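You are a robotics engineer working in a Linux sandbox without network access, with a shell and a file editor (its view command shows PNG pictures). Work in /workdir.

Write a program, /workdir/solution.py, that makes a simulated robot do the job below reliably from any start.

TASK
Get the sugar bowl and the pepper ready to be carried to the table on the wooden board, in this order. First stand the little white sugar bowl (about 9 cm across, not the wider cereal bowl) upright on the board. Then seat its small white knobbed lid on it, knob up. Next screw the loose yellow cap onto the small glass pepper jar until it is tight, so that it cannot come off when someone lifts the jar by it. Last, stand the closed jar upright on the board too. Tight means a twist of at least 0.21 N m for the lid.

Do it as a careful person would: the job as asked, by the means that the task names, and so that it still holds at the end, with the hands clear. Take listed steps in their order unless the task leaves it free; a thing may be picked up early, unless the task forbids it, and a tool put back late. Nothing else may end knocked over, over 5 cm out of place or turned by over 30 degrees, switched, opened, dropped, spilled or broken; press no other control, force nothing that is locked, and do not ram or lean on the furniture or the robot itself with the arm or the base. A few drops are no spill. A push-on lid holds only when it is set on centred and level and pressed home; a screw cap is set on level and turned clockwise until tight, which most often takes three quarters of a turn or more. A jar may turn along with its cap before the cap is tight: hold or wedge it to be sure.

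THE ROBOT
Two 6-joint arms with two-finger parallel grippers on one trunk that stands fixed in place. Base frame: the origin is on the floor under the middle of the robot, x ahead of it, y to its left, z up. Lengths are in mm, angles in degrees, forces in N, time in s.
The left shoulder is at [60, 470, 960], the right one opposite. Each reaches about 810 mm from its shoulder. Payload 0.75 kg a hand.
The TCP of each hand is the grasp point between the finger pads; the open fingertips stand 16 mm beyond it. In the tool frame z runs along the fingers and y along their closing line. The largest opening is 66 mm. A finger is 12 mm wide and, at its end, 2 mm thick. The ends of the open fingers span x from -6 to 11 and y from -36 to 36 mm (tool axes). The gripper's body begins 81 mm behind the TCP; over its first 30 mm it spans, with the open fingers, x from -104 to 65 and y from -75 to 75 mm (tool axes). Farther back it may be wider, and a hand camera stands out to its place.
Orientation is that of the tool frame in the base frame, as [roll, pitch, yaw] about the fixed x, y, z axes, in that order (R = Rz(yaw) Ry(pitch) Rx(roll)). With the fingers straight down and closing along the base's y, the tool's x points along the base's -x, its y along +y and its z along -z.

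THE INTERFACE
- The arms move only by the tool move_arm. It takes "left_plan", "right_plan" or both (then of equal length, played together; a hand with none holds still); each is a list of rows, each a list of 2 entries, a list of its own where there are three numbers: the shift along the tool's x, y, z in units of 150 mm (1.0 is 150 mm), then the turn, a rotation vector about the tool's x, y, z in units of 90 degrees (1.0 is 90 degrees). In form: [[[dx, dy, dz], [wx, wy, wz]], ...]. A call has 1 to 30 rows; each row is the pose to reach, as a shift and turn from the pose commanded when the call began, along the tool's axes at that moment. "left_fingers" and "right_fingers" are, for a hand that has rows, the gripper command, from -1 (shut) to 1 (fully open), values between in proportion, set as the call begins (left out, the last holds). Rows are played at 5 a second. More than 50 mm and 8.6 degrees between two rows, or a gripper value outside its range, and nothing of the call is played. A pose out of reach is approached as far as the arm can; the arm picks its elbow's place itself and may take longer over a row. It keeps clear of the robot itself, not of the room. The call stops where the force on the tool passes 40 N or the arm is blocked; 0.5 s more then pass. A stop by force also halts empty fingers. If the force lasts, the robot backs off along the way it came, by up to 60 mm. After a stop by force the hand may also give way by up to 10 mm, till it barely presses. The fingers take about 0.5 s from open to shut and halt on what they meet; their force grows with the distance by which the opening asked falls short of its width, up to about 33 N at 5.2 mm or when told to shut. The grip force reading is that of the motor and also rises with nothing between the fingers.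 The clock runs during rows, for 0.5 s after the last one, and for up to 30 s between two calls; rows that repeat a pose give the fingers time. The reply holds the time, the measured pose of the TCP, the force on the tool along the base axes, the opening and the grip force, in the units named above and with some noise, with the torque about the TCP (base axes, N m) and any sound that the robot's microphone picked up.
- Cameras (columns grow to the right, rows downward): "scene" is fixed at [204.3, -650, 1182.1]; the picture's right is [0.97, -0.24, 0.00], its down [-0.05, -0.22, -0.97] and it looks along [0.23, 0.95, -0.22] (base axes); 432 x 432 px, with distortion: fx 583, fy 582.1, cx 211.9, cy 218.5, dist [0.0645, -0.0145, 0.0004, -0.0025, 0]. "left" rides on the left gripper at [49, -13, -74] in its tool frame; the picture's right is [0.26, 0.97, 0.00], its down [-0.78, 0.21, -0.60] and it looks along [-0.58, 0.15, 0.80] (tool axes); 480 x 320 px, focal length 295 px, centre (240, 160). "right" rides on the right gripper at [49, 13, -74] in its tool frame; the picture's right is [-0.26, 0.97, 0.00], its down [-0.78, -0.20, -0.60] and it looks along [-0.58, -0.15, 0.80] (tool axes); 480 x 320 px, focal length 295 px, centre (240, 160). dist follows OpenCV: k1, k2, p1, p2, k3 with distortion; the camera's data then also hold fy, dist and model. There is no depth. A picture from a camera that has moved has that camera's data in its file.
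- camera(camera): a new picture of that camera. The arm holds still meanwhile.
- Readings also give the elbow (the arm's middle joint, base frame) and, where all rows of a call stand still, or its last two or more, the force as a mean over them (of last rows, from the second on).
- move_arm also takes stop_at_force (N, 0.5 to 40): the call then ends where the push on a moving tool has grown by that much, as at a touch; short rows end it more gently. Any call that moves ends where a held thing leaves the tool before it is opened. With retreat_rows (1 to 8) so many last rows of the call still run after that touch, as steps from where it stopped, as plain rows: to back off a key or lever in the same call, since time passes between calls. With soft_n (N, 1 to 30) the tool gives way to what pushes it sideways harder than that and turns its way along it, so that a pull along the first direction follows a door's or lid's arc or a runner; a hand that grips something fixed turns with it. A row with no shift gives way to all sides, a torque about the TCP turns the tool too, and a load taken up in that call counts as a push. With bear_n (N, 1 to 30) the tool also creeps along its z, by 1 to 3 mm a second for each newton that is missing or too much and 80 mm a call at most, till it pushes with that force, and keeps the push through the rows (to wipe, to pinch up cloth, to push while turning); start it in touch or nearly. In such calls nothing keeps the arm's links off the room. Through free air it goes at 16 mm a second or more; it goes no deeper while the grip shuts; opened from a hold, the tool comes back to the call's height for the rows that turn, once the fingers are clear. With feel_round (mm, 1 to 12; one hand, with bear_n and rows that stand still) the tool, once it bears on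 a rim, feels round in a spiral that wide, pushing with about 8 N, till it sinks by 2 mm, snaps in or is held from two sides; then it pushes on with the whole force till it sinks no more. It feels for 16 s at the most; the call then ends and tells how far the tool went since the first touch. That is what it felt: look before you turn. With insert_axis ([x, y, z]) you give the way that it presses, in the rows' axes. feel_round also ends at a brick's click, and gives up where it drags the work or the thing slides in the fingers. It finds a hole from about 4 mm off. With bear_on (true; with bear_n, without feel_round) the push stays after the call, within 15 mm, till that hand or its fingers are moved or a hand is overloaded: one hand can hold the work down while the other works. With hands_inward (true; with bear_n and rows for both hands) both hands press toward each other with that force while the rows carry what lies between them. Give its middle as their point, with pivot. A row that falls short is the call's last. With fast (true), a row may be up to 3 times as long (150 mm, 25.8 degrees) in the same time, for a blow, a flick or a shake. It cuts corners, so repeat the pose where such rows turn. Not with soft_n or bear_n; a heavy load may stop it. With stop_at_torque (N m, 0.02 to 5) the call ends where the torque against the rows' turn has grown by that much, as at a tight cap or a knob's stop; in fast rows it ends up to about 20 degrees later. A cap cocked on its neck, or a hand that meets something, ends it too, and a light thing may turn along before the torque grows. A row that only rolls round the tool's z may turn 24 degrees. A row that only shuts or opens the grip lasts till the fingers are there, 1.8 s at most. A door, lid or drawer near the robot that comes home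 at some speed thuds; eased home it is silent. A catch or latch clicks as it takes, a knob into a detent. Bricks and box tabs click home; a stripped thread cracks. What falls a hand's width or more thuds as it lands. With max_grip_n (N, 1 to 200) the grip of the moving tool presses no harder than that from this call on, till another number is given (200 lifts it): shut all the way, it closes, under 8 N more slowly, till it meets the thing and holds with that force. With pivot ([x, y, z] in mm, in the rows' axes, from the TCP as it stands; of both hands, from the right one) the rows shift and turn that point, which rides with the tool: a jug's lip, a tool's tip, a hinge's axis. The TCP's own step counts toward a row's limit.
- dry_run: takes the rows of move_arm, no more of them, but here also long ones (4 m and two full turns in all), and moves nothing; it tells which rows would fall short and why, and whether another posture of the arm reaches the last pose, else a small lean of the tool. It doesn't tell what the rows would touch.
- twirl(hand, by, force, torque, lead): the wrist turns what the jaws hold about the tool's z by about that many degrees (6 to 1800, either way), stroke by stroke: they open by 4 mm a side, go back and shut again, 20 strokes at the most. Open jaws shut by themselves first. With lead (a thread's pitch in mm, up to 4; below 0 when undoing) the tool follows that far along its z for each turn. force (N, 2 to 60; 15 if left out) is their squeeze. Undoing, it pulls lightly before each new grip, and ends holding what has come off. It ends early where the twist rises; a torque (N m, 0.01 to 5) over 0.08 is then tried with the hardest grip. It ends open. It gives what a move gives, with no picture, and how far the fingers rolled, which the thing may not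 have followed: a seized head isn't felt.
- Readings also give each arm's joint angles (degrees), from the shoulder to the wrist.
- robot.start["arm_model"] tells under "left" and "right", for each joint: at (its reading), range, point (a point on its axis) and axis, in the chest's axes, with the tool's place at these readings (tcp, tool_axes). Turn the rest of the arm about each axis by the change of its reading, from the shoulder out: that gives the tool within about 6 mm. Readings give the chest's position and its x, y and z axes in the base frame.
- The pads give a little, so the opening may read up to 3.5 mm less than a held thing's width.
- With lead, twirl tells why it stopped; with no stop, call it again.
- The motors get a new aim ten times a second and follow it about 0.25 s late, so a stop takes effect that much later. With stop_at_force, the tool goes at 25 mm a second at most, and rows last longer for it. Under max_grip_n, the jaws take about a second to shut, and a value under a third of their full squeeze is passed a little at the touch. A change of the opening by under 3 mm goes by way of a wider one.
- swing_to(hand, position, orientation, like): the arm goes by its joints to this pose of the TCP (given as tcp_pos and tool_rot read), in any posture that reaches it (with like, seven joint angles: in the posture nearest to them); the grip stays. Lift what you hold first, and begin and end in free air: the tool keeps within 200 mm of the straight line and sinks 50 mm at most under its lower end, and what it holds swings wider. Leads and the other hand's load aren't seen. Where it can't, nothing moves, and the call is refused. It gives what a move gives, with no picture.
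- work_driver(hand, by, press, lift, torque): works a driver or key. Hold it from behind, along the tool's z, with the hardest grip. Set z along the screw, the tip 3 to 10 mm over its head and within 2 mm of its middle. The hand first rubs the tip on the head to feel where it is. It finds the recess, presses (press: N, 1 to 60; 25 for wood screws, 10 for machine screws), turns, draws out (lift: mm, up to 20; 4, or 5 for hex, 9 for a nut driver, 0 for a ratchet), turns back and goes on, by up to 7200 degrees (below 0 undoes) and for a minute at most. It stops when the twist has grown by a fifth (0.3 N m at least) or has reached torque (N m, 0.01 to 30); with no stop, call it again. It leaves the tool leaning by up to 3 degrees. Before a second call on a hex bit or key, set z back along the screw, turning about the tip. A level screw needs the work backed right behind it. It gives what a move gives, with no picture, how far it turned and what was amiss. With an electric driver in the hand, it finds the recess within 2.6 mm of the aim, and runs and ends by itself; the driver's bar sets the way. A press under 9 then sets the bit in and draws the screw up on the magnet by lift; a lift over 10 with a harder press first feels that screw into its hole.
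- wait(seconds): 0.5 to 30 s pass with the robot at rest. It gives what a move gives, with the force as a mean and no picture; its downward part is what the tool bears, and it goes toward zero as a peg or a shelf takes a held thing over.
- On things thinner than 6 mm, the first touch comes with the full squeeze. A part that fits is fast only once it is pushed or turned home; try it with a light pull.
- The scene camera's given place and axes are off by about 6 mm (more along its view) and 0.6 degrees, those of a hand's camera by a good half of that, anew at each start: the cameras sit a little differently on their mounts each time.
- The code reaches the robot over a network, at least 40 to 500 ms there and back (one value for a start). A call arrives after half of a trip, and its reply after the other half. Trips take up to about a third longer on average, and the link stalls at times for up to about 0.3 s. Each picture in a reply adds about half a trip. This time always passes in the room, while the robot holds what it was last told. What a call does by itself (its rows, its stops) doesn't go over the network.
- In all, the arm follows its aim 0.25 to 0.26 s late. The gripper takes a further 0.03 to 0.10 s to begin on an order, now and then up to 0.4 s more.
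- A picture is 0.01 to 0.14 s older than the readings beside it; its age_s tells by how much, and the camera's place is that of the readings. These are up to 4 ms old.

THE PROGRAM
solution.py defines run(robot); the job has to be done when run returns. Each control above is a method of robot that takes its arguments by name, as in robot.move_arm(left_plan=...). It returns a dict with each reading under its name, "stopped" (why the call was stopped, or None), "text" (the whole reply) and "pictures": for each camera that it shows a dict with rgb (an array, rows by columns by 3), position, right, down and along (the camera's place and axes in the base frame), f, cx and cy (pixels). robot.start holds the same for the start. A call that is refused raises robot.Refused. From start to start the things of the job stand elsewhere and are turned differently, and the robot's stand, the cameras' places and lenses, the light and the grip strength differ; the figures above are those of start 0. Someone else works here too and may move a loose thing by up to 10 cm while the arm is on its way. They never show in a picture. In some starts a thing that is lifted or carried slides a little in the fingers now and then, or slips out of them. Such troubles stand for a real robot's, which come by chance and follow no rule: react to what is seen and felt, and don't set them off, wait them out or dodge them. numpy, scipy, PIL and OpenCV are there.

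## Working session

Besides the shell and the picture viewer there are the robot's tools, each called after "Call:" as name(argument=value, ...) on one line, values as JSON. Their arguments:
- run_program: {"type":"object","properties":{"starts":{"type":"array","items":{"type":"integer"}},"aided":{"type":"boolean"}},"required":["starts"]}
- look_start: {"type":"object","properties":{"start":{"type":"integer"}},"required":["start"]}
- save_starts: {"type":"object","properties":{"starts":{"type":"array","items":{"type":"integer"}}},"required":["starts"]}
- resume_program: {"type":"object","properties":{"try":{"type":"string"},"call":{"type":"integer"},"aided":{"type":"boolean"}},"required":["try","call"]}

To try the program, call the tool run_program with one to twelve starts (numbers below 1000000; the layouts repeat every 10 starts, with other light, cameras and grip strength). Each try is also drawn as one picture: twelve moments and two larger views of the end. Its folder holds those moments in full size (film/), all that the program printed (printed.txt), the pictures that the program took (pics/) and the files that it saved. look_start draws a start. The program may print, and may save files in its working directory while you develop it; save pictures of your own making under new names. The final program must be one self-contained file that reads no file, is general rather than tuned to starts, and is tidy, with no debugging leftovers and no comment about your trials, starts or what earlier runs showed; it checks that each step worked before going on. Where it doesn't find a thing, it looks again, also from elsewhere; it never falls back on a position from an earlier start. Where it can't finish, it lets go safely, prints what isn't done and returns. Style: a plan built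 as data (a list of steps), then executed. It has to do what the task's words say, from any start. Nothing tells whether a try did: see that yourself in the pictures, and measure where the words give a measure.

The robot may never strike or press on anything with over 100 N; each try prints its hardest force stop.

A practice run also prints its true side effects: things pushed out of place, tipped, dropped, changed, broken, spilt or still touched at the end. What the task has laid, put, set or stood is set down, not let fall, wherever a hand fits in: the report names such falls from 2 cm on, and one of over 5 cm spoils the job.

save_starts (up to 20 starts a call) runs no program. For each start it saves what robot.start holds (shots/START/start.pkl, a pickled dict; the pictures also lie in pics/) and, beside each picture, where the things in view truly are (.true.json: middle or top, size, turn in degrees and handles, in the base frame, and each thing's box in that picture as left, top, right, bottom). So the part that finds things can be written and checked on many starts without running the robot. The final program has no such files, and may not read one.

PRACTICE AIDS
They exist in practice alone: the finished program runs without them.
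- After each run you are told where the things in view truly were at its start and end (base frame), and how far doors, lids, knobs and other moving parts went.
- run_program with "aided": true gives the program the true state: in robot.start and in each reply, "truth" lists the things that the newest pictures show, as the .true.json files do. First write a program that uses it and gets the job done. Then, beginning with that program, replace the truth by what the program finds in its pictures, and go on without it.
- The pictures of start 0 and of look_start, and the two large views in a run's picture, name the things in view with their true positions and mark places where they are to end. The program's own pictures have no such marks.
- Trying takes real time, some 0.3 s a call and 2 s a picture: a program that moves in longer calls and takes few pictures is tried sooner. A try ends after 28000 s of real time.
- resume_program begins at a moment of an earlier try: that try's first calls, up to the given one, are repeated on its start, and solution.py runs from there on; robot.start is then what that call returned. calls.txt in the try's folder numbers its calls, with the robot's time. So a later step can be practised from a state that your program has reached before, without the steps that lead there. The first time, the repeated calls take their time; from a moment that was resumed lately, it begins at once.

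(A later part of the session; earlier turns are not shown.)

View /workdir/dev/a.png

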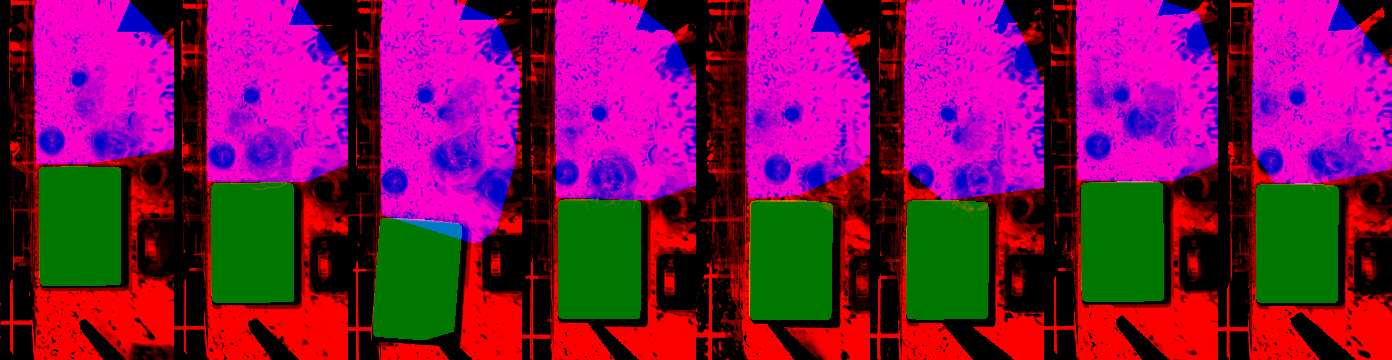

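```bash
cd /workdir; ls -la . parts dev runs; wc -l parts/*; cat parts/10_head.py parts/20_arm.py
```

```text
.:
total 76
drwxr-xr-x  8 agent agent  4096 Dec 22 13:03 .
drwxr-xr-x 22 root  root   4096 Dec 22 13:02 ..
drwxr-xr-x  3 agent agent  4096 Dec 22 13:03 dev
drwxr-xr-x  2 agent agent  4096 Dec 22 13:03 parts
drwxr-xr-x  2 agent agent  4096 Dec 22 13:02 pics
drwxr-xr-x 22 agent agent  4096 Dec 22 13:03 runs
drwxr-xr-x 22 agent agent  4096 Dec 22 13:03 shots
-rw-r--r--  1 agent agent 44911 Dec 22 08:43 solution.py
drwxr-xr-x  3 agent agent  4096 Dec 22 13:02 start0

dev:
total 472
drwxr-xr-x 3 agent agent   4096 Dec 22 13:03 .
drwxr-xr-x 8 agent agent   4096 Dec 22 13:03 ..
drwxr-xr-x 2 agent agent   4096 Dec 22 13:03 __pycache__
-rw-r--r-- 1 agent agent 332651 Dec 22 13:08 a.png
-rw-r--r-- 1 agent agent   2857 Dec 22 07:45 base.py
-rw-r--r-- 1 agent agent    406 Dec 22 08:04 cal005.pkl
-rw-r--r-- 1 agent agent    406 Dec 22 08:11 cal_005_start0.pkl
-rw-r--r-- 1 agent agent    406 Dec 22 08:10 cal_006_start1.pkl
-rw-r--r-- 1 agent agent    406 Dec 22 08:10 cal_006_start15.pkl
-rw-r--r-- 1 agent agent    406 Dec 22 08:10 cal_006_start2.pkl
-rw-r--r-- 1 agent agent    406 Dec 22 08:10 cal_006_start3.pkl
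-rw-r--r-- 1 agent agent    406 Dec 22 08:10 cal_006_start4.pkl
-rw-r--r-- 1 agent agent    406 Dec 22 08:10 cal_006_start6.pkl
-rw-r--r-- 1 agent agent    406 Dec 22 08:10 cal_006_start7.pkl
-rw-r--r-- 1 agent agent    406 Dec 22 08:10 cal_006_start9.pkl
-rw-r--r-- 1 agent agent   1239 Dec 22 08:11 cue.py
-rw-r--r-- 1 agent agent   4258 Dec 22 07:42 ex1.py
-rw-r--r-- 1 agent agent   1355 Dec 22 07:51 ex2.py
-rw-r--r-- 1 agent agent    529 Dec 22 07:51 ex3.py
-rw-r--r-- 1 agent agent   1914 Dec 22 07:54 ex4.py
-rw-r--r-- 1 agent agent    733 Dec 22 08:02 ex5.py
-rw-r--r-- 1 agent agent   1480 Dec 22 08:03 ex6.py
-rw-r--r-- 1 agent agent   1195 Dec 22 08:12 fm.py
-rw-r--r-- 1 agent agent   1163 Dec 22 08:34 fm2.py
-rw-r--r-- 1 agent agent   1260 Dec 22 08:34 fr.py
-rw-r--r-- 1 agent agent   4787 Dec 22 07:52 loc0.py
-rw-r--r-- 1 agent agent   1644 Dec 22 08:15 o1
-rw-r--r-- 1 agent agent   1597 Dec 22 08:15 o2
-rw-r--r-- 1 agent agent   3760 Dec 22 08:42 off.py
-rw-r--r-- 1 agent agent    718 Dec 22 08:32 plot.py
-rw-r--r-- 1 agent agent    283 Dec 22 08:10 prep.py
-rw-r--r-- 1 agent agent    893 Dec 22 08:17 reach.py
-rw-r--r-- 1 agent agent    821 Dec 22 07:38 sum.py
-rw-r--r-- 1 agent agent    518 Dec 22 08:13 t1.py
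-rw-r--r-- 1 agent agent    415 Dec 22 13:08 t2.py

parts:
total 80
drwxr-xr-x 2 agent agent  4096 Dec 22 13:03 .
drwxr-xr-x 8 agent agent  4096 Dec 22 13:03 ..
-rw-r--r-- 1 agent agent  1681 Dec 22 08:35 10_head.py
-rw-r--r-- 1 agent agent  9833 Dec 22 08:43 20_arm.py
-rw-r--r-- 1 agent agent  8101 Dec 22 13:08 30_views.py
-rw-r--r-- 1 agent agent  9403 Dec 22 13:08 40_things.py
-rw-r--r-- 1 agent agent 11061 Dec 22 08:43 50_handling.py
-rw-r--r-- 1 agent agent  1933 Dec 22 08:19 hook.py
-rw-r--r-- 1 agent agent  2053 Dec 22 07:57 probe1.py
-rw-r--r-- 1 agent agent   911 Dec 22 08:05 probe2.py
-rw-r--r-- 1 agent agent  1625 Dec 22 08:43 probe3.py
-rw-r--r-- 1 agent agent  1415 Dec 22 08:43 probe4.py
-rw-r--r-- 1 agent agent  1111 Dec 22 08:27 probe5.py

runs:
total 88
drwxr-xr-x 22 agent agent 4096 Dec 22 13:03 .
drwxr-xr-x  8 agent agent 4096 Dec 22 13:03 ..
drwxr-xr-x  2 agent agent 4096 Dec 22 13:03 002_start0
drwxr-xr-x  2 agent agent 4096 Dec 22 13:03 003_start0
drwxr-xr-x  2 agent agent 4096 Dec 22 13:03 003_start1
drwxr-xr-x  2 agent agent 4096 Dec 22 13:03 003_start6
drwxr-xr-x  2 agent agent 4096 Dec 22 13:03 003_start7
drwxr-xr-x  2 agent agent 4096 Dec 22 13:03 004_start0
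drwxr-xr-x  2 agent agent 4096 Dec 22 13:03 005_start0
drwxr-xr-x  2 agent agent 4096 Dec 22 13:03 006_start1
drwxr-xr-x  2 agent agent 4096 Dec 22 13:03 006_start15
drwxr-xr-x  2 agent agent 4096 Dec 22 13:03 006_start2
drwxr-xr-x  2 agent agent 4096 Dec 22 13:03 006_start3
drwxr-xr-x  2 agent agent 4096 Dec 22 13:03 006_start4
drwxr-xr-x  2 agent agent 4096 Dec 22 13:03 006_start6
drwxr-xr-x  2 agent agent 4096 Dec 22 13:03 006_start7
drwxr-xr-x  2 agent agent 4096 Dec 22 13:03 006_start9
drwxr-xr-x  2 agent agent 4096 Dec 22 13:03 007_start2
drwxr-xr-x  2 agent agent 4096 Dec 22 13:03 008_start2
drwxr-xr-x  2 agent agent 4096 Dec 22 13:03 009_start2
drwxr-xr-x  2 agent agent 4096 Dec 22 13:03 010_start2
drwxr-xr-x  2 agent agent 4096 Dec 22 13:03 010_start5
   56 parts/10_head.py
  187 parts/20_arm.py
  150 parts/30_views.py
  154 parts/40_things.py
  217 parts/50_handling.py
   39 parts/hook.py
   31 parts/probe1.py
   16 parts/probe2.py
   32 parts/probe3.py
   27 parts/probe4.py
   21 parts/probe5.py
  930 total
"""Put the sugar bowl, its lid and the closed pepper jar on the wooden board.

The hand cameras are first calibrated on the counter's speckle, which gives the true pose of each hand.
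The things are then found by fitting their outlines in several pictures, and PLAN is carried out step by step.
Lengths are in mm and angles in degrees, in the base frame.
"""
from dataclasses import dataclass
from functools import cached_property
from itertools import product

import cv2
import numpy as np
from scipy.ndimage import gaussian_filter1d
from scipy.optimize import least_squares
from scipy.spatial.transform import Rotation

UP = np.array([0.0, 0.0, 1.0])


class Trouble(Exception):
    """Something didn't go as planned."""


# ---------------------------------------------------------------- geometry

def turn(vector):
    return Rotation.from_rotvec(vector, degrees=True).as_matrix()


def turn_vector(matrix):
    return Rotation.from_matrix(matrix).as_rotvec(degrees=True)


def tool_axes(heading, tilt=0.0, roll=0.0):
    """Fingers down, swung out by `tilt` toward `heading`, then rolled about themselves."""
    return Rotation.from_euler("ZYZ", [heading, 180 - tilt, roll], degrees=True).as_matrix()


def direction(heading):
    return np.array([np.cos(np.radians(heading)), np.sin(np.radians(heading)), 0.0])


def lean(axis):
    """The angle between an axis and the vertical."""
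    return np.degrees(np.arccos(np.clip(axis[2], -1, 1)))


def span(a, b):
    """The level distance between two points."""
    return np.linalg.norm(np.asarray(a)[..., :2] - np.asarray(b)[..., :2], axis=-1)


def at_height(point, z):
    return np.array([point[0], point[1], z], float)


# ---------------------------------------------------------------- arms

JOINTS = [0, 1, 3, 4, 5, 6]
SLACK = np.array([0.1, 0.5, 0.3, 0.08, 0.2, 0.15])     # how far each joint trails its command
LEAST_ELBOW = 48                                       # a straighter arm reads its own friction as a push
FULL_OPENING = 66.0
HAND_LENGTH = 200.0                                    # from the wrist to the TCP


class Arm:
    """One arm: its kinematics, its calibration and its moves, all in true poses."""

    def __init__(self, robot, name):
        self.robot, self.name = robot, name
        start = robot.start
        model, chest = start["arm_model"][name], np.array(start["chest position"])
        axes = np.array(model["axis"])[JOINTS]
        self.axes = axes / np.linalg.norm(axes, axis=1, keepdims=True)
        self.points = np.array(model["point"])[JOINTS] + chest
        self.home = np.array(model["at"])[JOINTS]
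        self.limits = np.array(model["range"])[JOINTS]
        self.home_tcp = np.array(model["tcp"]) + chest
        self.home_axes = Rotation.from_matrix(np.array(model["tool_axes"]).T).as_matrix()
        self.shoulder = self.points[1]
        self.side = np.sign(self.shoulder[1])
        self.errors = np.zeros(12)      # six joint offsets, then the shift and turn of the camera on its mount
        self.trail = np.zeros(6)        # commanded minus measured joint angles
        self.read(start)
        tcp, tool = self.forward(self.joints)[:2]
        picture = start["pictures"][name]
        camera = Rotation.from_matrix(np.array([picture[k] for k in ("right", "down", "along")]).T).as_matrix()
        self.mount = tool.T @ (picture["position"] - tcp), tool.T @ camera

    def forward(self, joints):
        """The TCP, the tool's axes and the Jacobian at these joint angles."""
        rotation, shift, axes, points = np.eye(3), np.zeros(3), [], []
        for step, axis, point in zip(turn(self.axes * (joints - self.home)[:, None]), self.axes, self.points):
            axes.append(rotation @ axis)
            points.append(rotation @ point + shift)
            shift = shift + rotation @ (point - step @ point)
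            rotation = rotation @ step
        tcp = rotation @ self.home_tcp + shift
        jacobian = np.vstack([np.radians(np.cross(axes, tcp - np.array(points))).T, np.transpose(axes)])
        return tcp, rotation @ self.home_axes, jacobian

    def inverse(self, tcp, tool, seed):
        """The joint angles near `seed` for a pose, and what is left of the pose's error."""
        joints = np.array(seed, float)
        for _ in range(40):
            here, axes, jacobian = self.forward(joints)
            miss = np.r_[tcp - here, turn_vector(tool @ axes.T)]
            if np.abs(miss).max() < 0.01:
                break
            step = np.linalg.solve(jacobian.T @ jacobian + 0.003 * np.eye(6), jacobian.T @ miss)
            joints += step * min(1.0, 20 / np.abs(step).max())
        return joints, np.abs(miss).max()

    def posture(self, tcp, tool):
        """Motor angles that put the tool truly at this pose with joints to spare, or None."""
        waist = -self.side * self.heading(tcp)
        for wrist in (70, -40):
            joints, miss = self.inverse(tcp, tool, [waist, 20, 80, 0, wrist, 0])
            joints[5] = (joints[5] + 180) % 360 - 180
            inside = np.all((joints > self.limits[:, 0] + 5) & (joints < self.limits[:, 1] - 5))
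            if miss < 0.1 and inside and joints[2] >= LEAST_ELBOW and abs(joints[3]) < 80:
                return joints - self.errors[:6]
        return None

    def heading(self, point):
        return np.degrees(np.arctan2(point[1] - self.shoulder[1], point[0] - self.shoulder[0]))

    def facing(self, point, tilt=0.0, roll=0.0):
        """Tool axes at `point` that lie in the arm's own plane."""
        return tool_axes(self.heading(point), tilt, roll)

    def read(self, reply):
        tool = Rotation.from_euler("xyz", reply[self.name + "_tool_rot"], degrees=True).as_matrix()
        seed = np.array(reply[self.name + "_joint angles"])[JOINTS]
        self.joints = self.inverse(np.array(reply[self.name + "_tcp_pos"]), tool, seed)[0]
        self.width = reply[self.name + "_width"]
        self.force = np.array(reply[self.name + "_wrist_force"])

    def pose(self, joints=None):
        """The true TCP and tool axes at these motor angles (by default the present ones)."""
        return self.forward((self.joints if joints is None else joints) + self.errors[:6])[:2]

    def camera_pose(self, joints, errors):
        tcp, tool = self.forward(joints + errors[:6])[:2]
        return tcp + tool @ (self.mount[0] + errors[6:9]), tool @ turn(errors[9:]) @ self.mount[1]

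    def call(self, control, **arguments):
        reply = getattr(self.robot, control)(**arguments)
        self.read(reply)
        return reply

    def slack(self, joints):
        """The least and the most by which a command may lead each joint; the shoulder's grows with its lever."""
        tcp, tool = self.forward(joints)[:2]
        least = -SLACK
        least[1] = 0.2 - 0.004 * max(span(tcp - HAND_LENGTH * tool[:, 2], self.shoulder), 200)
        return least, SLACK

    def play(self, path, rest=1, **options):
        """Pass through a list of motor angles, with each joint's slack taken up in the way that it goes."""
        origin, axes = self.forward(self.joints + self.trail)[:2]
        before, trail, rows = self.joints, self.trail, []
        for joints in path:
            least, most = self.slack(joints)
            going = np.abs(joints - before) > 0.05
            trail = np.where(going, np.where(joints > before, most, least), np.clip(trail, least, most))
            before = np.where(going, joints, before)
            tcp, tool = self.forward(before + trail)[:2]
            rows.append([list(axes.T @ (tcp - origin) / 150), list(turn_vector(axes.T @ tool) / 90)])
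        rows += rows[-1:] * min(rest, 30 - len(rows))
        start = self.joints
        reply = self.call("move_arm", **{self.name + "_plan": rows}, **options)
        self.trail = np.clip(before + trail - self.joints, least, most)
        if going[1] and abs(self.joints[1] - start[1]) > 0.1:
            self.trail[1] = trail[1]
        if reply["stopped"]:
            self.trail = np.zeros(6)
        return reply

    def follow(self, path, **options):
        """Play a path of any length; a stop on the way is trouble."""
        for first in range(0, len(path), 28):
            stopped = self.play(path[first:first + 28], **options)["stopped"]
            if stopped:
                raise Trouble(f"the {self.name} hand was {stopped}")

    def line(self, tcp, tool, step):
        """Motor angles along the straight way to a true pose, easing in and out."""
        origin, axes = self.pose()
        swing = turn_vector(tool @ axes.T)
        count = int(np.ceil(1.3 * max(np.linalg.norm(tcp - origin) / step, np.linalg.norm(swing) / 5, 0.1)))
        joints, path = self.joints + self.errors[:6], []
        for share in ease(count):
            joints, miss = self.inverse(origin + share * (tcp - origin), turn(share * swing) @ axes, joints)
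            if miss > 1:
                raise Trouble(f"the way of the {self.name} hand leads out of its reach")
            path.append(joints - self.errors[:6])
        return path

    def go(self, tcp, tool=None, step=25, within=None):
        """Move straight to a true pose; with `within`, correct until the TCP is that near."""
        tool = self.pose()[1] if tool is None else tool
        self.follow(self.line(tcp, tool, step))
        for _ in range(8 if within else 0):
            here, axes = self.pose()
            if max(span(here, tcp), abs(here[2] - tcp[2]), np.linalg.norm(turn_vector(tool @ axes.T)) / 2) <= within:
                break
            self.follow(self.line(tcp, tool, step))

    def lift(self, height, step=25):
        self.go(self.pose()[0] + height * UP, step=step, within=2.5)

    def swing(self, tcp, tool):
        """Go by the joints to a true pose, through free air."""
        goal = self.posture(tcp, tool)
        if goal is None:
            raise Trouble(f"the {self.name} hand can't reach {np.round(tcp)}")
        if min(goal[4], self.joints[4]) < 12 and max(goal[4], self.joints[4]) > -12:
            place, axes = self.forward(goal)[:2]        # rows could flip the wrist where it passes straight
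            reply = self.call("swing_to", hand=self.name, position=list(place), like=list(np.insert(goal, 2, 0)),
                              orientation=list(Rotation.from_matrix(axes).as_euler("xyz", degrees=True)))
            self.trail = np.clip(self.trail + goal - self.joints, *self.slack(goal))
            if reply["stopped"]:
                raise Trouble(f"the {self.name} hand was {reply['stopped']}")
            return
        poses = [self.pose(self.joints + share * (goal - self.joints)) for share in np.linspace(0, 1, 6)]
        pace = max(max(np.linalg.norm(b[0] - a[0]) / 30, np.linalg.norm(turn_vector(b[1] @ a[1].T)) / 7)
                   for a, b in zip(poses, poses[1:]))
        self.follow([self.joints + share * (goal - self.joints) for share in ease(int(np.ceil(1.3 * 5 * pace)) + 1)])

    def fingers(self, opening, force=200):
        """Set the opening (0 grips, with at most `force`) and give the opening reached."""
        options = {self.name + "_fingers": 2 * opening / FULL_OPENING - 1, "max_grip_n": force}
        self.call("move_arm", **{self.name + "_plan": [[[0, 0, 0], [0, 0, 0]]] * 5}, **options)
        return self.width


def ease(count):
    """Shares of a way for `count` rows; no row goes over 1.3 times as far as the mean one."""
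    share = np.arange(1, count + 1) / count
    return share - 0.29 * np.sin(2 * np.pi * share) / (2 * np.pi)
```

```bash
cd /workdir; cat parts/30_views.py parts/40_things.py
```

```text
# ---------------------------------------------------------------- pictures and calibration

COUNTER_GUESS = 850.0
MAP_ORIGIN, MAP_SIZE = np.array([200, -480]), (520, 1080)      # the counter from above, 1 mm a pixel
PATCH = 11
FINGER = np.array([(x, y, z) for xs, ys, z in (((-3, 8), (0, 2), 17), ((-26, 21), (6, 27), -45)) for x in xs for y in ys])
FINGER_BASE = np.array([(x, y, z) for x in (-20, 23) for y in (4, 28) for z in (-37, -66)])
ERROR_SPREAD = np.r_[np.tile([0.8, 0.2, 0.2, 2, 2, 3, 3.5, 3.5, 3.5, 0.35, 0.35, 0.35], 2), 3]


class View:
    """A picture of a hand's camera with the camera's true pose."""

    def __init__(self, arm, picture):
        self.arm, self.joints, self.opening, self.rgb = arm, arm.joints, arm.width, picture["rgb"]
        self.lens = np.array([[picture["f"], 0, picture["cx"] - 0.5], [0, picture["f"], picture["cy"] - 0.5], [0, 0, 1]])
        self.place(arm.errors)
        colour = self.rgb.astype(np.float32)
        self.grey = np.log(colour.mean(2) + 10)
        soft = cv2.blur(colour, (7, 7))
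        pale = (soft.mean(2) > 60) & (soft.min(2) > 0.73 * soft.max(2))
        self.pale = cv2.erode(pale.astype(np.uint8), np.ones((5, 5), np.uint8))

    def place(self, errors):
        self.position, self.axes = self.arm.camera_pose(self.joints, errors)

    def project(self, points):
        local = (points - self.position) @ self.axes @ self.lens.T
        return local[..., :2] / np.maximum(local[..., 2:], 1.0)

    def onto(self, pixels, z):
        """Where the rays of these pixels meet the level plane at height z."""
        rays = np.c_[pixels, np.ones(len(pixels))] @ np.linalg.inv(self.lens).T @ self.axes.T
        return self.position + rays * (z - self.position[2]) / rays[:, 2:]

    @cached_property
    def clear(self):
        """Where the hand's own fingers don't hide the room."""
        tcp, tool = self.arm.pose(self.joints)
        fingers = np.zeros(self.grey.shape, np.uint8)
        for side, part in product((-1, 1), (FINGER, FINGER_BASE)):
            corners = tcp + (part + [0, self.opening / 2, 0]) * [1, side, 1] @ tool.T
            cv2.fillConvexPoly(fingers, cv2.convexHull(self.project(corners).astype(np.int32)), 1)
        return (cv2.dilate(fingers, np.ones((9, 9), np.uint8)) == 0).astype(np.float32)

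    @cached_property
    def colour(self):
        """The picture with the counter's grey made 1."""
        counter = self.rgb[(self.pale > 0) & (self.clear > 0)]
        return cv2.GaussianBlur(self.rgb / np.float32(np.median(counter, 0) if len(counter) > 500 else 150), (0, 0), 0.7)

    @cached_property
    def cues(self):
        """How much each pixel looks like each material, from 0 to 1."""
        red, green, blue = self.colour.transpose(2, 0, 1)
        light, warm = self.colour.mean(2), (red - blue) / (red + 0.05)
        spots = cv2.morphologyEx(cv2.GaussianBlur(self.grey, (0, 0), 0.6), cv2.MORPH_BLACKHAT, np.ones((5, 5), np.uint8))
        spots = cv2.medianBlur(cv2.blur(spots, (5, 5)), 5)
        spots = spots / np.median(np.r_[spots[(self.pale > 0) & (self.clear > 0)], 0.02])
        yellow = ramp((green - blue) / (red + 0.05), 0.42, 0.55) * ramp(warm, 0.55, 0.7) * ramp(light, 0.2, 0.35)
        neutral = ramp(np.abs(warm), 0.2, 0.12) * ramp(light, 0.35, 0.6)
        return {"yellow": yellow, "stone": neutral * ramp(spots, 0.4, 0.7), "china": neutral * ramp(spots, 0.75, 0.35),
                "wood": ramp(warm, 0.22, 0.34) * ramp(light, 0.35, 0.5) * ramp(green / (red + 0.05), 0.4, 0.5) * (1 - yellow),
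                "pepper": np.maximum(ramp(light, 0.65, 0.4), ramp(spots, 2.5, 5))}

    def from_above(self, image, z, reach=2.2):
        """An image of this view laid onto the map at height z, and where it is known."""
        corner = np.r_[MAP_ORIGIN, z] - self.position
        warp = self.lens @ self.axes.T @ np.c_[np.eye(3)[:, :2], corner]
        x, y = np.ogrid[:MAP_SIZE[0], :MAP_SIZE[1]]
        near = np.hypot(x + corner[0], y + corner[1]) < -reach * corner[2]
        ahead = warp[2, 0] * x + warp[2, 1] * y + warp[2, 2] > 30
        flags = cv2.INTER_LINEAR | cv2.WARP_INVERSE_MAP
        inside = cv2.warpPerspective(np.ones(image.shape[:2], np.float32), warp, MAP_SIZE, flags=flags) > 0.99
        return cv2.warpPerspective(image, warp, MAP_SIZE, flags=flags), inside & (near & ahead).T

    def speckle(self, z):
        """The counter's speckle from above, and where whole patches of it show."""
        blur = max(0.3, 0.5 * self.lens[0, 0] / (self.position[2] - z))
        layers, known = self.from_above(np.dstack([cv2.GaussianBlur(self.grey, (0, 0), blur), self.pale]), z)
        mask = (known & (layers[..., 1] > 0.99)).astype(np.float32)
        fine = cv2.GaussianBlur(layers[..., 0], (0, 0), 0.8)
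        coarse = cv2.GaussianBlur(fine * mask, (0, 0), 4) / (cv2.GaussianBlur(mask, (0, 0), 4) + 1e-6)
        return (fine - coarse) * mask, cv2.erode(mask, np.ones((2 * PATCH + 1,) * 2, np.uint8), borderValue=0) > 0


def ramp(value, none, full):
    return np.clip((value - none) / (full - none), 0, 1)


def peak_offset(before, peak, after):
    return (before - after) / (2 * (before + after - 2 * peak) - 1e-9)


def match_speckle(first, second, radius):
    """Pairs of map points that show the same speckle in two views from above, or None."""
    both, edge = first[1] & second[1], PATCH + radius + 1
    both[:edge] = both[-edge:] = both[:, :edge] = both[:, -edge:] = False
    step = int(max(7, np.sqrt(both.sum() / 70)))
    pairs = []
    for y, x in np.argwhere(both[::step, ::step]) * step:
        patch, field = (image[y - r:y + r + 1, x - r:x + r + 1]
                        for image, r in ((first[0], PATCH), (second[0], PATCH + radius)))
        likeness = cv2.matchTemplate(field, patch, cv2.TM_CCOEFF_NORMED)
        _, best, _, (i, j) = cv2.minMaxLoc(likeness)
        if best > 0.55 and 0 < min(i, j) and max(i, j) < 2 * radius:
            pairs.append([[x, y], [x + i - radius + peak_offset(*likeness[j, i - 1:i + 2]),
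                                   y + j - radius + peak_offset(*likeness[j - 1:j + 2, i])]])
    if len(pairs) < 12:
        return None
    pairs = np.array(pairs, float)
    agree = cv2.findHomography(pairs[:, 0], pairs[:, 1], cv2.RANSAC, 1.5 if radius > 5 else 0.7)[1]
    return pairs[agree.ravel() > 0] + MAP_ORIGIN if agree is not None and agree.sum() >= 12 else None


def calibrate(arms, views, counter):
    """Fit the arms' errors and the counter's height so that all views agree on the speckle.

    Gives the height and the typical disagreement in pixels."""
    def apply(values):
        for arm, errors in zip(arms, values[:24].reshape(2, 12)):
            arm.errors = errors.copy()
        for view in views:
            view.place(view.arm.errors)
        return COUNTER_GUESS + values[24]

    def disagreement(values):
        z = apply(values)
        return [(b.project(a.onto(in_a, z)) - in_b).ravel() for a, b, in_a, in_b in matches]

    def cost(values):
        misses = np.concatenate(disagreement(values))
        weight = np.sqrt(6 * len(views) / len(misses)) / 0.3       # a view's points share its reading's noise
        return np.r_[weight * misses / np.sqrt(1 + np.abs(misses) / 0.7), values / ERROR_SPREAD]

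    values = np.r_[arms[0].errors, arms[1].errors, counter - COUNTER_GUESS]
    for radius in (36, 12, 3):
        z = apply(values)
        speckles, matches = [view.speckle(z) for view in views], []
        for i, j in zip(*np.triu_indices(len(views), 1)):
            pairs = match_speckle(speckles[i], speckles[j], radius)
            if pairs is not None:
                points = np.dstack([pairs, np.full(pairs.shape[:2], z)])
                matches.append((views[i], views[j], views[i].project(points[:, 0]), views[j].project(points[:, 1])))
        if not all(any(view.arm is arm for pair in matches for view in pair[:2]) for arm in arms):
            return counter, np.inf
        values = least_squares(cost, values, x_scale=ERROR_SPREAD, max_nfev=12).x
    return apply(values), np.median(np.abs(np.concatenate(disagreement(values))))


# ---------------------------------------------------------------- finding things

class Shape:
    """A round thing, from the (radius, height) corners of its section and the material of some discs in it."""

    def __init__(self, name, corners, material, discs):
        self.name, self.material, self.discs = name, material, discs
        corners = np.array(corners, float)
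        self.radius, self.height = corners.max(0)
        along = np.r_[0, np.cumsum(np.linalg.norm(np.diff(corners, axis=0), axis=1))]
        r, z = (gaussian_filter1d(np.interp(np.arange(0, along[-1], 0.5), along, c), 1, mode="nearest") for c in corners.T)
        slope = np.arctan2(-np.gradient(r), np.gradient(z))[:, None]
        angle = np.radians(np.arange(0, 361, 3))
        ring = np.stack([np.cos(angle), np.sin(angle), 0 * angle], -1)
        self.points = r[:, None, None] * ring + z[:, None, None] * UP
        self.normals = np.cos(slope)[..., None] * ring + np.sin(slope)[..., None] * UP
        self.solid = cv2.fillPoly(np.zeros((440, 440), np.uint8), [np.round(4 * np.c_[r, z + 1]).astype(np.int32)], 1)

    def outline(self, eye):
        """The points and normals of the edges that show from `eye`, all in the shape's own axes."""
        surface = np.concatenate([self.points, self.normals], -1)
        facing = np.sum(self.normals * (eye - self.points), -1)
        found = []
        for a, b in ((np.s_[:-1], np.s_[1:]), (np.s_[:, :-1], np.s_[:, 1:])):
            turns = facing[a] * facing[b] < 0
            share = (facing[a][turns] / (facing[a][turns] - facing[b][turns]))[:, None]
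            found.append(surface[a][turns] * (1 - share) + surface[b][turns] * share)
        found = np.vstack(found)
        found = found[np.unique(np.round(found[:, :3] / 2.5), axis=0, return_index=True)[1]]
        points, normals = found[:, :3], found[:, 3:]
        rays = (eye - points) / np.linalg.norm(eye - points, axis=1, keepdims=True)
        way = (points + 0.5 * normals)[:, None] + rays[:, None] * np.arange(1, 100, 1.5)[:, None]
        cells = np.clip(np.round(4 * np.array([way[..., 2] + 1, span(way, [0, 0])])).astype(int), 0, 439)
        shows = ~self.solid[cells[0], cells[1]].any(1)
        return points[shows], normals[shows]


BOWL = Shape("sugar bowl", [(0, 0), (27, 0), (29, 4), (36, 12), (42, 22), (44.5, 33), (43.5, 42), (40.5, 51), (37.6, 57),
                            (38.5, 60), (39, 62.5), (38, 64.3), (36.5, 65), (35, 64.3), (34, 62.5), (33.5, 58), (36.5, 50),
                            (40.5, 33), (38, 23), (25, 7), (0, 6)], "china", [(44.5, 36), (39, 62.5), (34, 62.5)])
LID = Shape("sugar bowl's lid", [(0, 0), (32, 0), (32, 7), (38.5, 7), (39.2, 8.5), (38.5, 10), (26, 14.5), (9, 18), (5.3, 21),
                                 (5.3, 25), (8.5, 28), (9.7, 31.5), (8.3, 34.5), (5, 35.7), (0, 36)], "china", [(39.2, 8.5), (9.7, 31.5)])
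JAR = Shape("pepper jar", [(0, 0), (21.5, 0), (21.5, 70), (20, 75), (17, 79), (17, 100), (0, 100)], "pepper", [(21.5, 68), (17, 90), (16, 99)])
CAP = Shape("yellow cap", [(0, 0), (19.3, 0), (19.3, 17), (18.3, 18), (0, 18)], "yellow", [(19.3, 17), (19.3, 3)])
CEREAL_BOWL = Shape("cereal bowl", [(0, 0), (35, 0), (58, 22), (70, 45), (75, 67), (73, 68), (71, 66), (66, 45), (54, 24), (32, 6), (0, 5)],
                    "china", [(75, 67), (71, 67)])


@dataclass
class Pose:
    """Where a round thing is: the middle of its foot, its axis, and the share of its outline that was seen there."""
    foot: np.ndarray
    axis: np.ndarray
    match: float = 0.0

    def at(self, height):
        return self.foot + height * self.axis

    def axes(self):
        across = np.cross(self.axis, [1.0, 0, 0])
        across /= np.linalg.norm(across)
        return np.c_[np.cross(across, self.axis), across, self.axis]


def edge_evidence(view, shape, pose, pivot, reach):
    """For each point of the outline: how edge-like the picture is across it, every half pixel up to `reach`
    on both sides, and how far the point moves across for a shift or a tilt of the shape."""
    axes = pose.axes()
    points, normals = shape.outline((view.position - pose.foot) @ axes)
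    points, normals = pose.foot + points @ axes.T, normals @ axes.T
    pixels = view.project(points)
    along = view.project(points + 0.1 * np.cross(normals, points - view.position) / 100) - pixels
    along /= np.linalg.norm(along, axis=1, keepdims=True) + 1e-9
    across = along @ [[0, 1], [-1, 0]]
    moves = list(np.eye(3)) + [np.radians(np.cross(axis, points - pivot)) for axis in np.eye(3)[:2]]
    rates = np.transpose([np.sum((view.project(points + move) - pixels) * across, 1) for move in moves])
    grid = (pixels[:, None, None] + across[:, None, None] * np.arange(-reach - 1, reach + 1.1, 0.5)[:, None, None]
            + along[:, None, None] * np.arange(-3.0, 4, 1.5)[:, None]).astype(np.float32)
    layers = np.dstack([np.log(view.colour + 0.1), view.clear])
    strips = cv2.remap(layers, grid.reshape(len(grid), -1, 2), None, cv2.INTER_LINEAR).reshape(*grid.shape[:3], 4).mean(2)
    known = np.minimum(strips[:, 4:, 3], strips[:, :-4, 3]) > 0.99
    step = np.linalg.norm(strips[:, 4:, :3] - strips[:, :-4, :3], axis=-1)
    strength = step / (step + 0.2)
    usual = np.sum(strength * known, 1, keepdims=True) / np.maximum(known.sum(1, keepdims=True), 1)
    keep = known[:, 2 * reach] & ((points - view.position) @ view.axes[:, 2] > 20)
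    return ((strength - usual) * known)[keep], rates[keep]


def fit(shape, views, pose, spread, pivot=0.0):
    """The pose near `pose` whose outline lies best on the views' edges.

    `spread` tells how far it may be off: along x, y, z and tilted about x and y, round its axis' point at `pivot`."""
    spread, random, moved = np.array(spread, float), np.random.default_rng(0), np.zeros(5)
    for reach, scale in ((24, 1.0), (8, 0.3), (8, 0.1)):
        centre = pose.at(pivot)
        evidence, rates = (np.vstack(part) for part in zip(*(edge_evidence(v, shape, pose, centre, reach) for v in views)))
        if len(rates) < 25:
            return Pose(pose.foot, pose.axis)
        rows, best, width = np.arange(len(rates)), np.zeros(5), scale * spread
        for blur in np.geomspace(6 * scale + 0.5, 0.5, 6):
            smooth = gaussian_filter1d(evidence, blur, axis=1)
            smooth[:, [0, -1]] = 0
            trials = best + width * random.normal(size=(400, 5))
            cells = np.clip(np.round(2 * (trials @ rates.T + reach)).astype(int), 0, 4 * reach)
            score = smooth[rows, cells].sum(1) - 0.3 * np.sum(((moved + trials) / (spread + 1e-9)) ** 2, 1)
            elite = trials[np.argsort(score)[-16:]]
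            best, width = elite.mean(0), np.maximum(elite.std(0), 0.4 * width)
        moved += best
        axis = turn([*best[3:], 0]) @ pose.axis
        pose = Pose(centre + best[:3] - pivot * axis, axis)
    peaks = evidence.argmax(1) / 2 - reach - rates @ best
    return Pose(pose.foot, pose.axis, np.sum((np.abs(peaks) < 1.5) & (evidence.max(1) > 0.08)) / max(len(peaks), 80))


def summed_map(views, z, layers_of):
    """The sum over the views of some layers on the map at height z; the last layer counts the views."""
    total = 0
    for view in views:
        layers, known = view.from_above(np.dstack([view.cues[layers_of], np.log(view.colour[..., 2] + 0.1), view.clear]).astype(np.float32), z)
        known = cv2.erode((known & (layers[..., 2] > 0.99)).astype(np.float32), np.ones((5, 5), np.uint8))
        gx, gy = (cv2.Sobel(cv2.GaussianBlur(layers[..., 1], (0, 0), 0.8), -1, *order, scale=1 / 8) for order in ((1, 0), (0, 1)))
        size = gx * gx + gy * gy + 0.03 ** 2
        total += np.dstack([layers[..., 0], (gx * gx - gy * gy) / size, 2 * gx * gy / size, known]) * known[..., None]
    return total


def likely_places(shape, views, level, count=3):
    """The places at which the views best show the shape's circles, filled with its material."""
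    y, x = np.mgrid[-80:81, -80:81].astype(np.float32)
    distance, angle, filled, edged = np.hypot(x, y), np.arctan2(y, x), 0, 0
    for radius, height in shape.discs:
        material, even, odd, seen = summed_map(views, level + height, shape.material).transpose(2, 0, 1)
        disc, ring = (distance < radius).astype(np.float32), np.exp(-(distance - radius) ** 2 / 3)
        mean = lambda layer, kernel, size: cv2.filter2D(layer, -1, kernel) / (cv2.filter2D(seen, -1, size) + 0.5 * size.sum())
        filled += mean(material, disc, disc)
        edged += mean(even, ring * np.cos(2 * angle), ring) + mean(odd, ring * np.sin(2 * angle), ring)
    score, places = filled * edged, []
    for _ in range(count):
        place = cv2.minMaxLoc(score)[3]
        places.append(np.r_[place + MAP_ORIGIN, level])
        cv2.circle(score, place, 12, 0, -1)
    return places


def extent(views, material, z):
    """The part of the map covered by the largest level surface of a material at height z."""
    cue, _, _, seen = summed_map(views, z, material).transpose(2, 0, 1)
    mask = (cv2.blur(cue, (9, 9)) > 0.6 * cv2.blur(seen, (9, 9)) + 0.1).astype(np.uint8)
    mask = cv2.morphologyEx(mask, cv2.MORPH_OPEN, np.ones((25, 25), np.uint8))
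    outlines = cv2.findContours(mask, cv2.RETR_EXTERNAL, cv2.CHAIN_APPROX_SIMPLE)[0]
    surface = np.zeros_like(mask)
    if outlines:
        cv2.fillConvexPoly(surface, cv2.convexHull(max(outlines, key=cv2.contourArea)), 1)
    return surface
```

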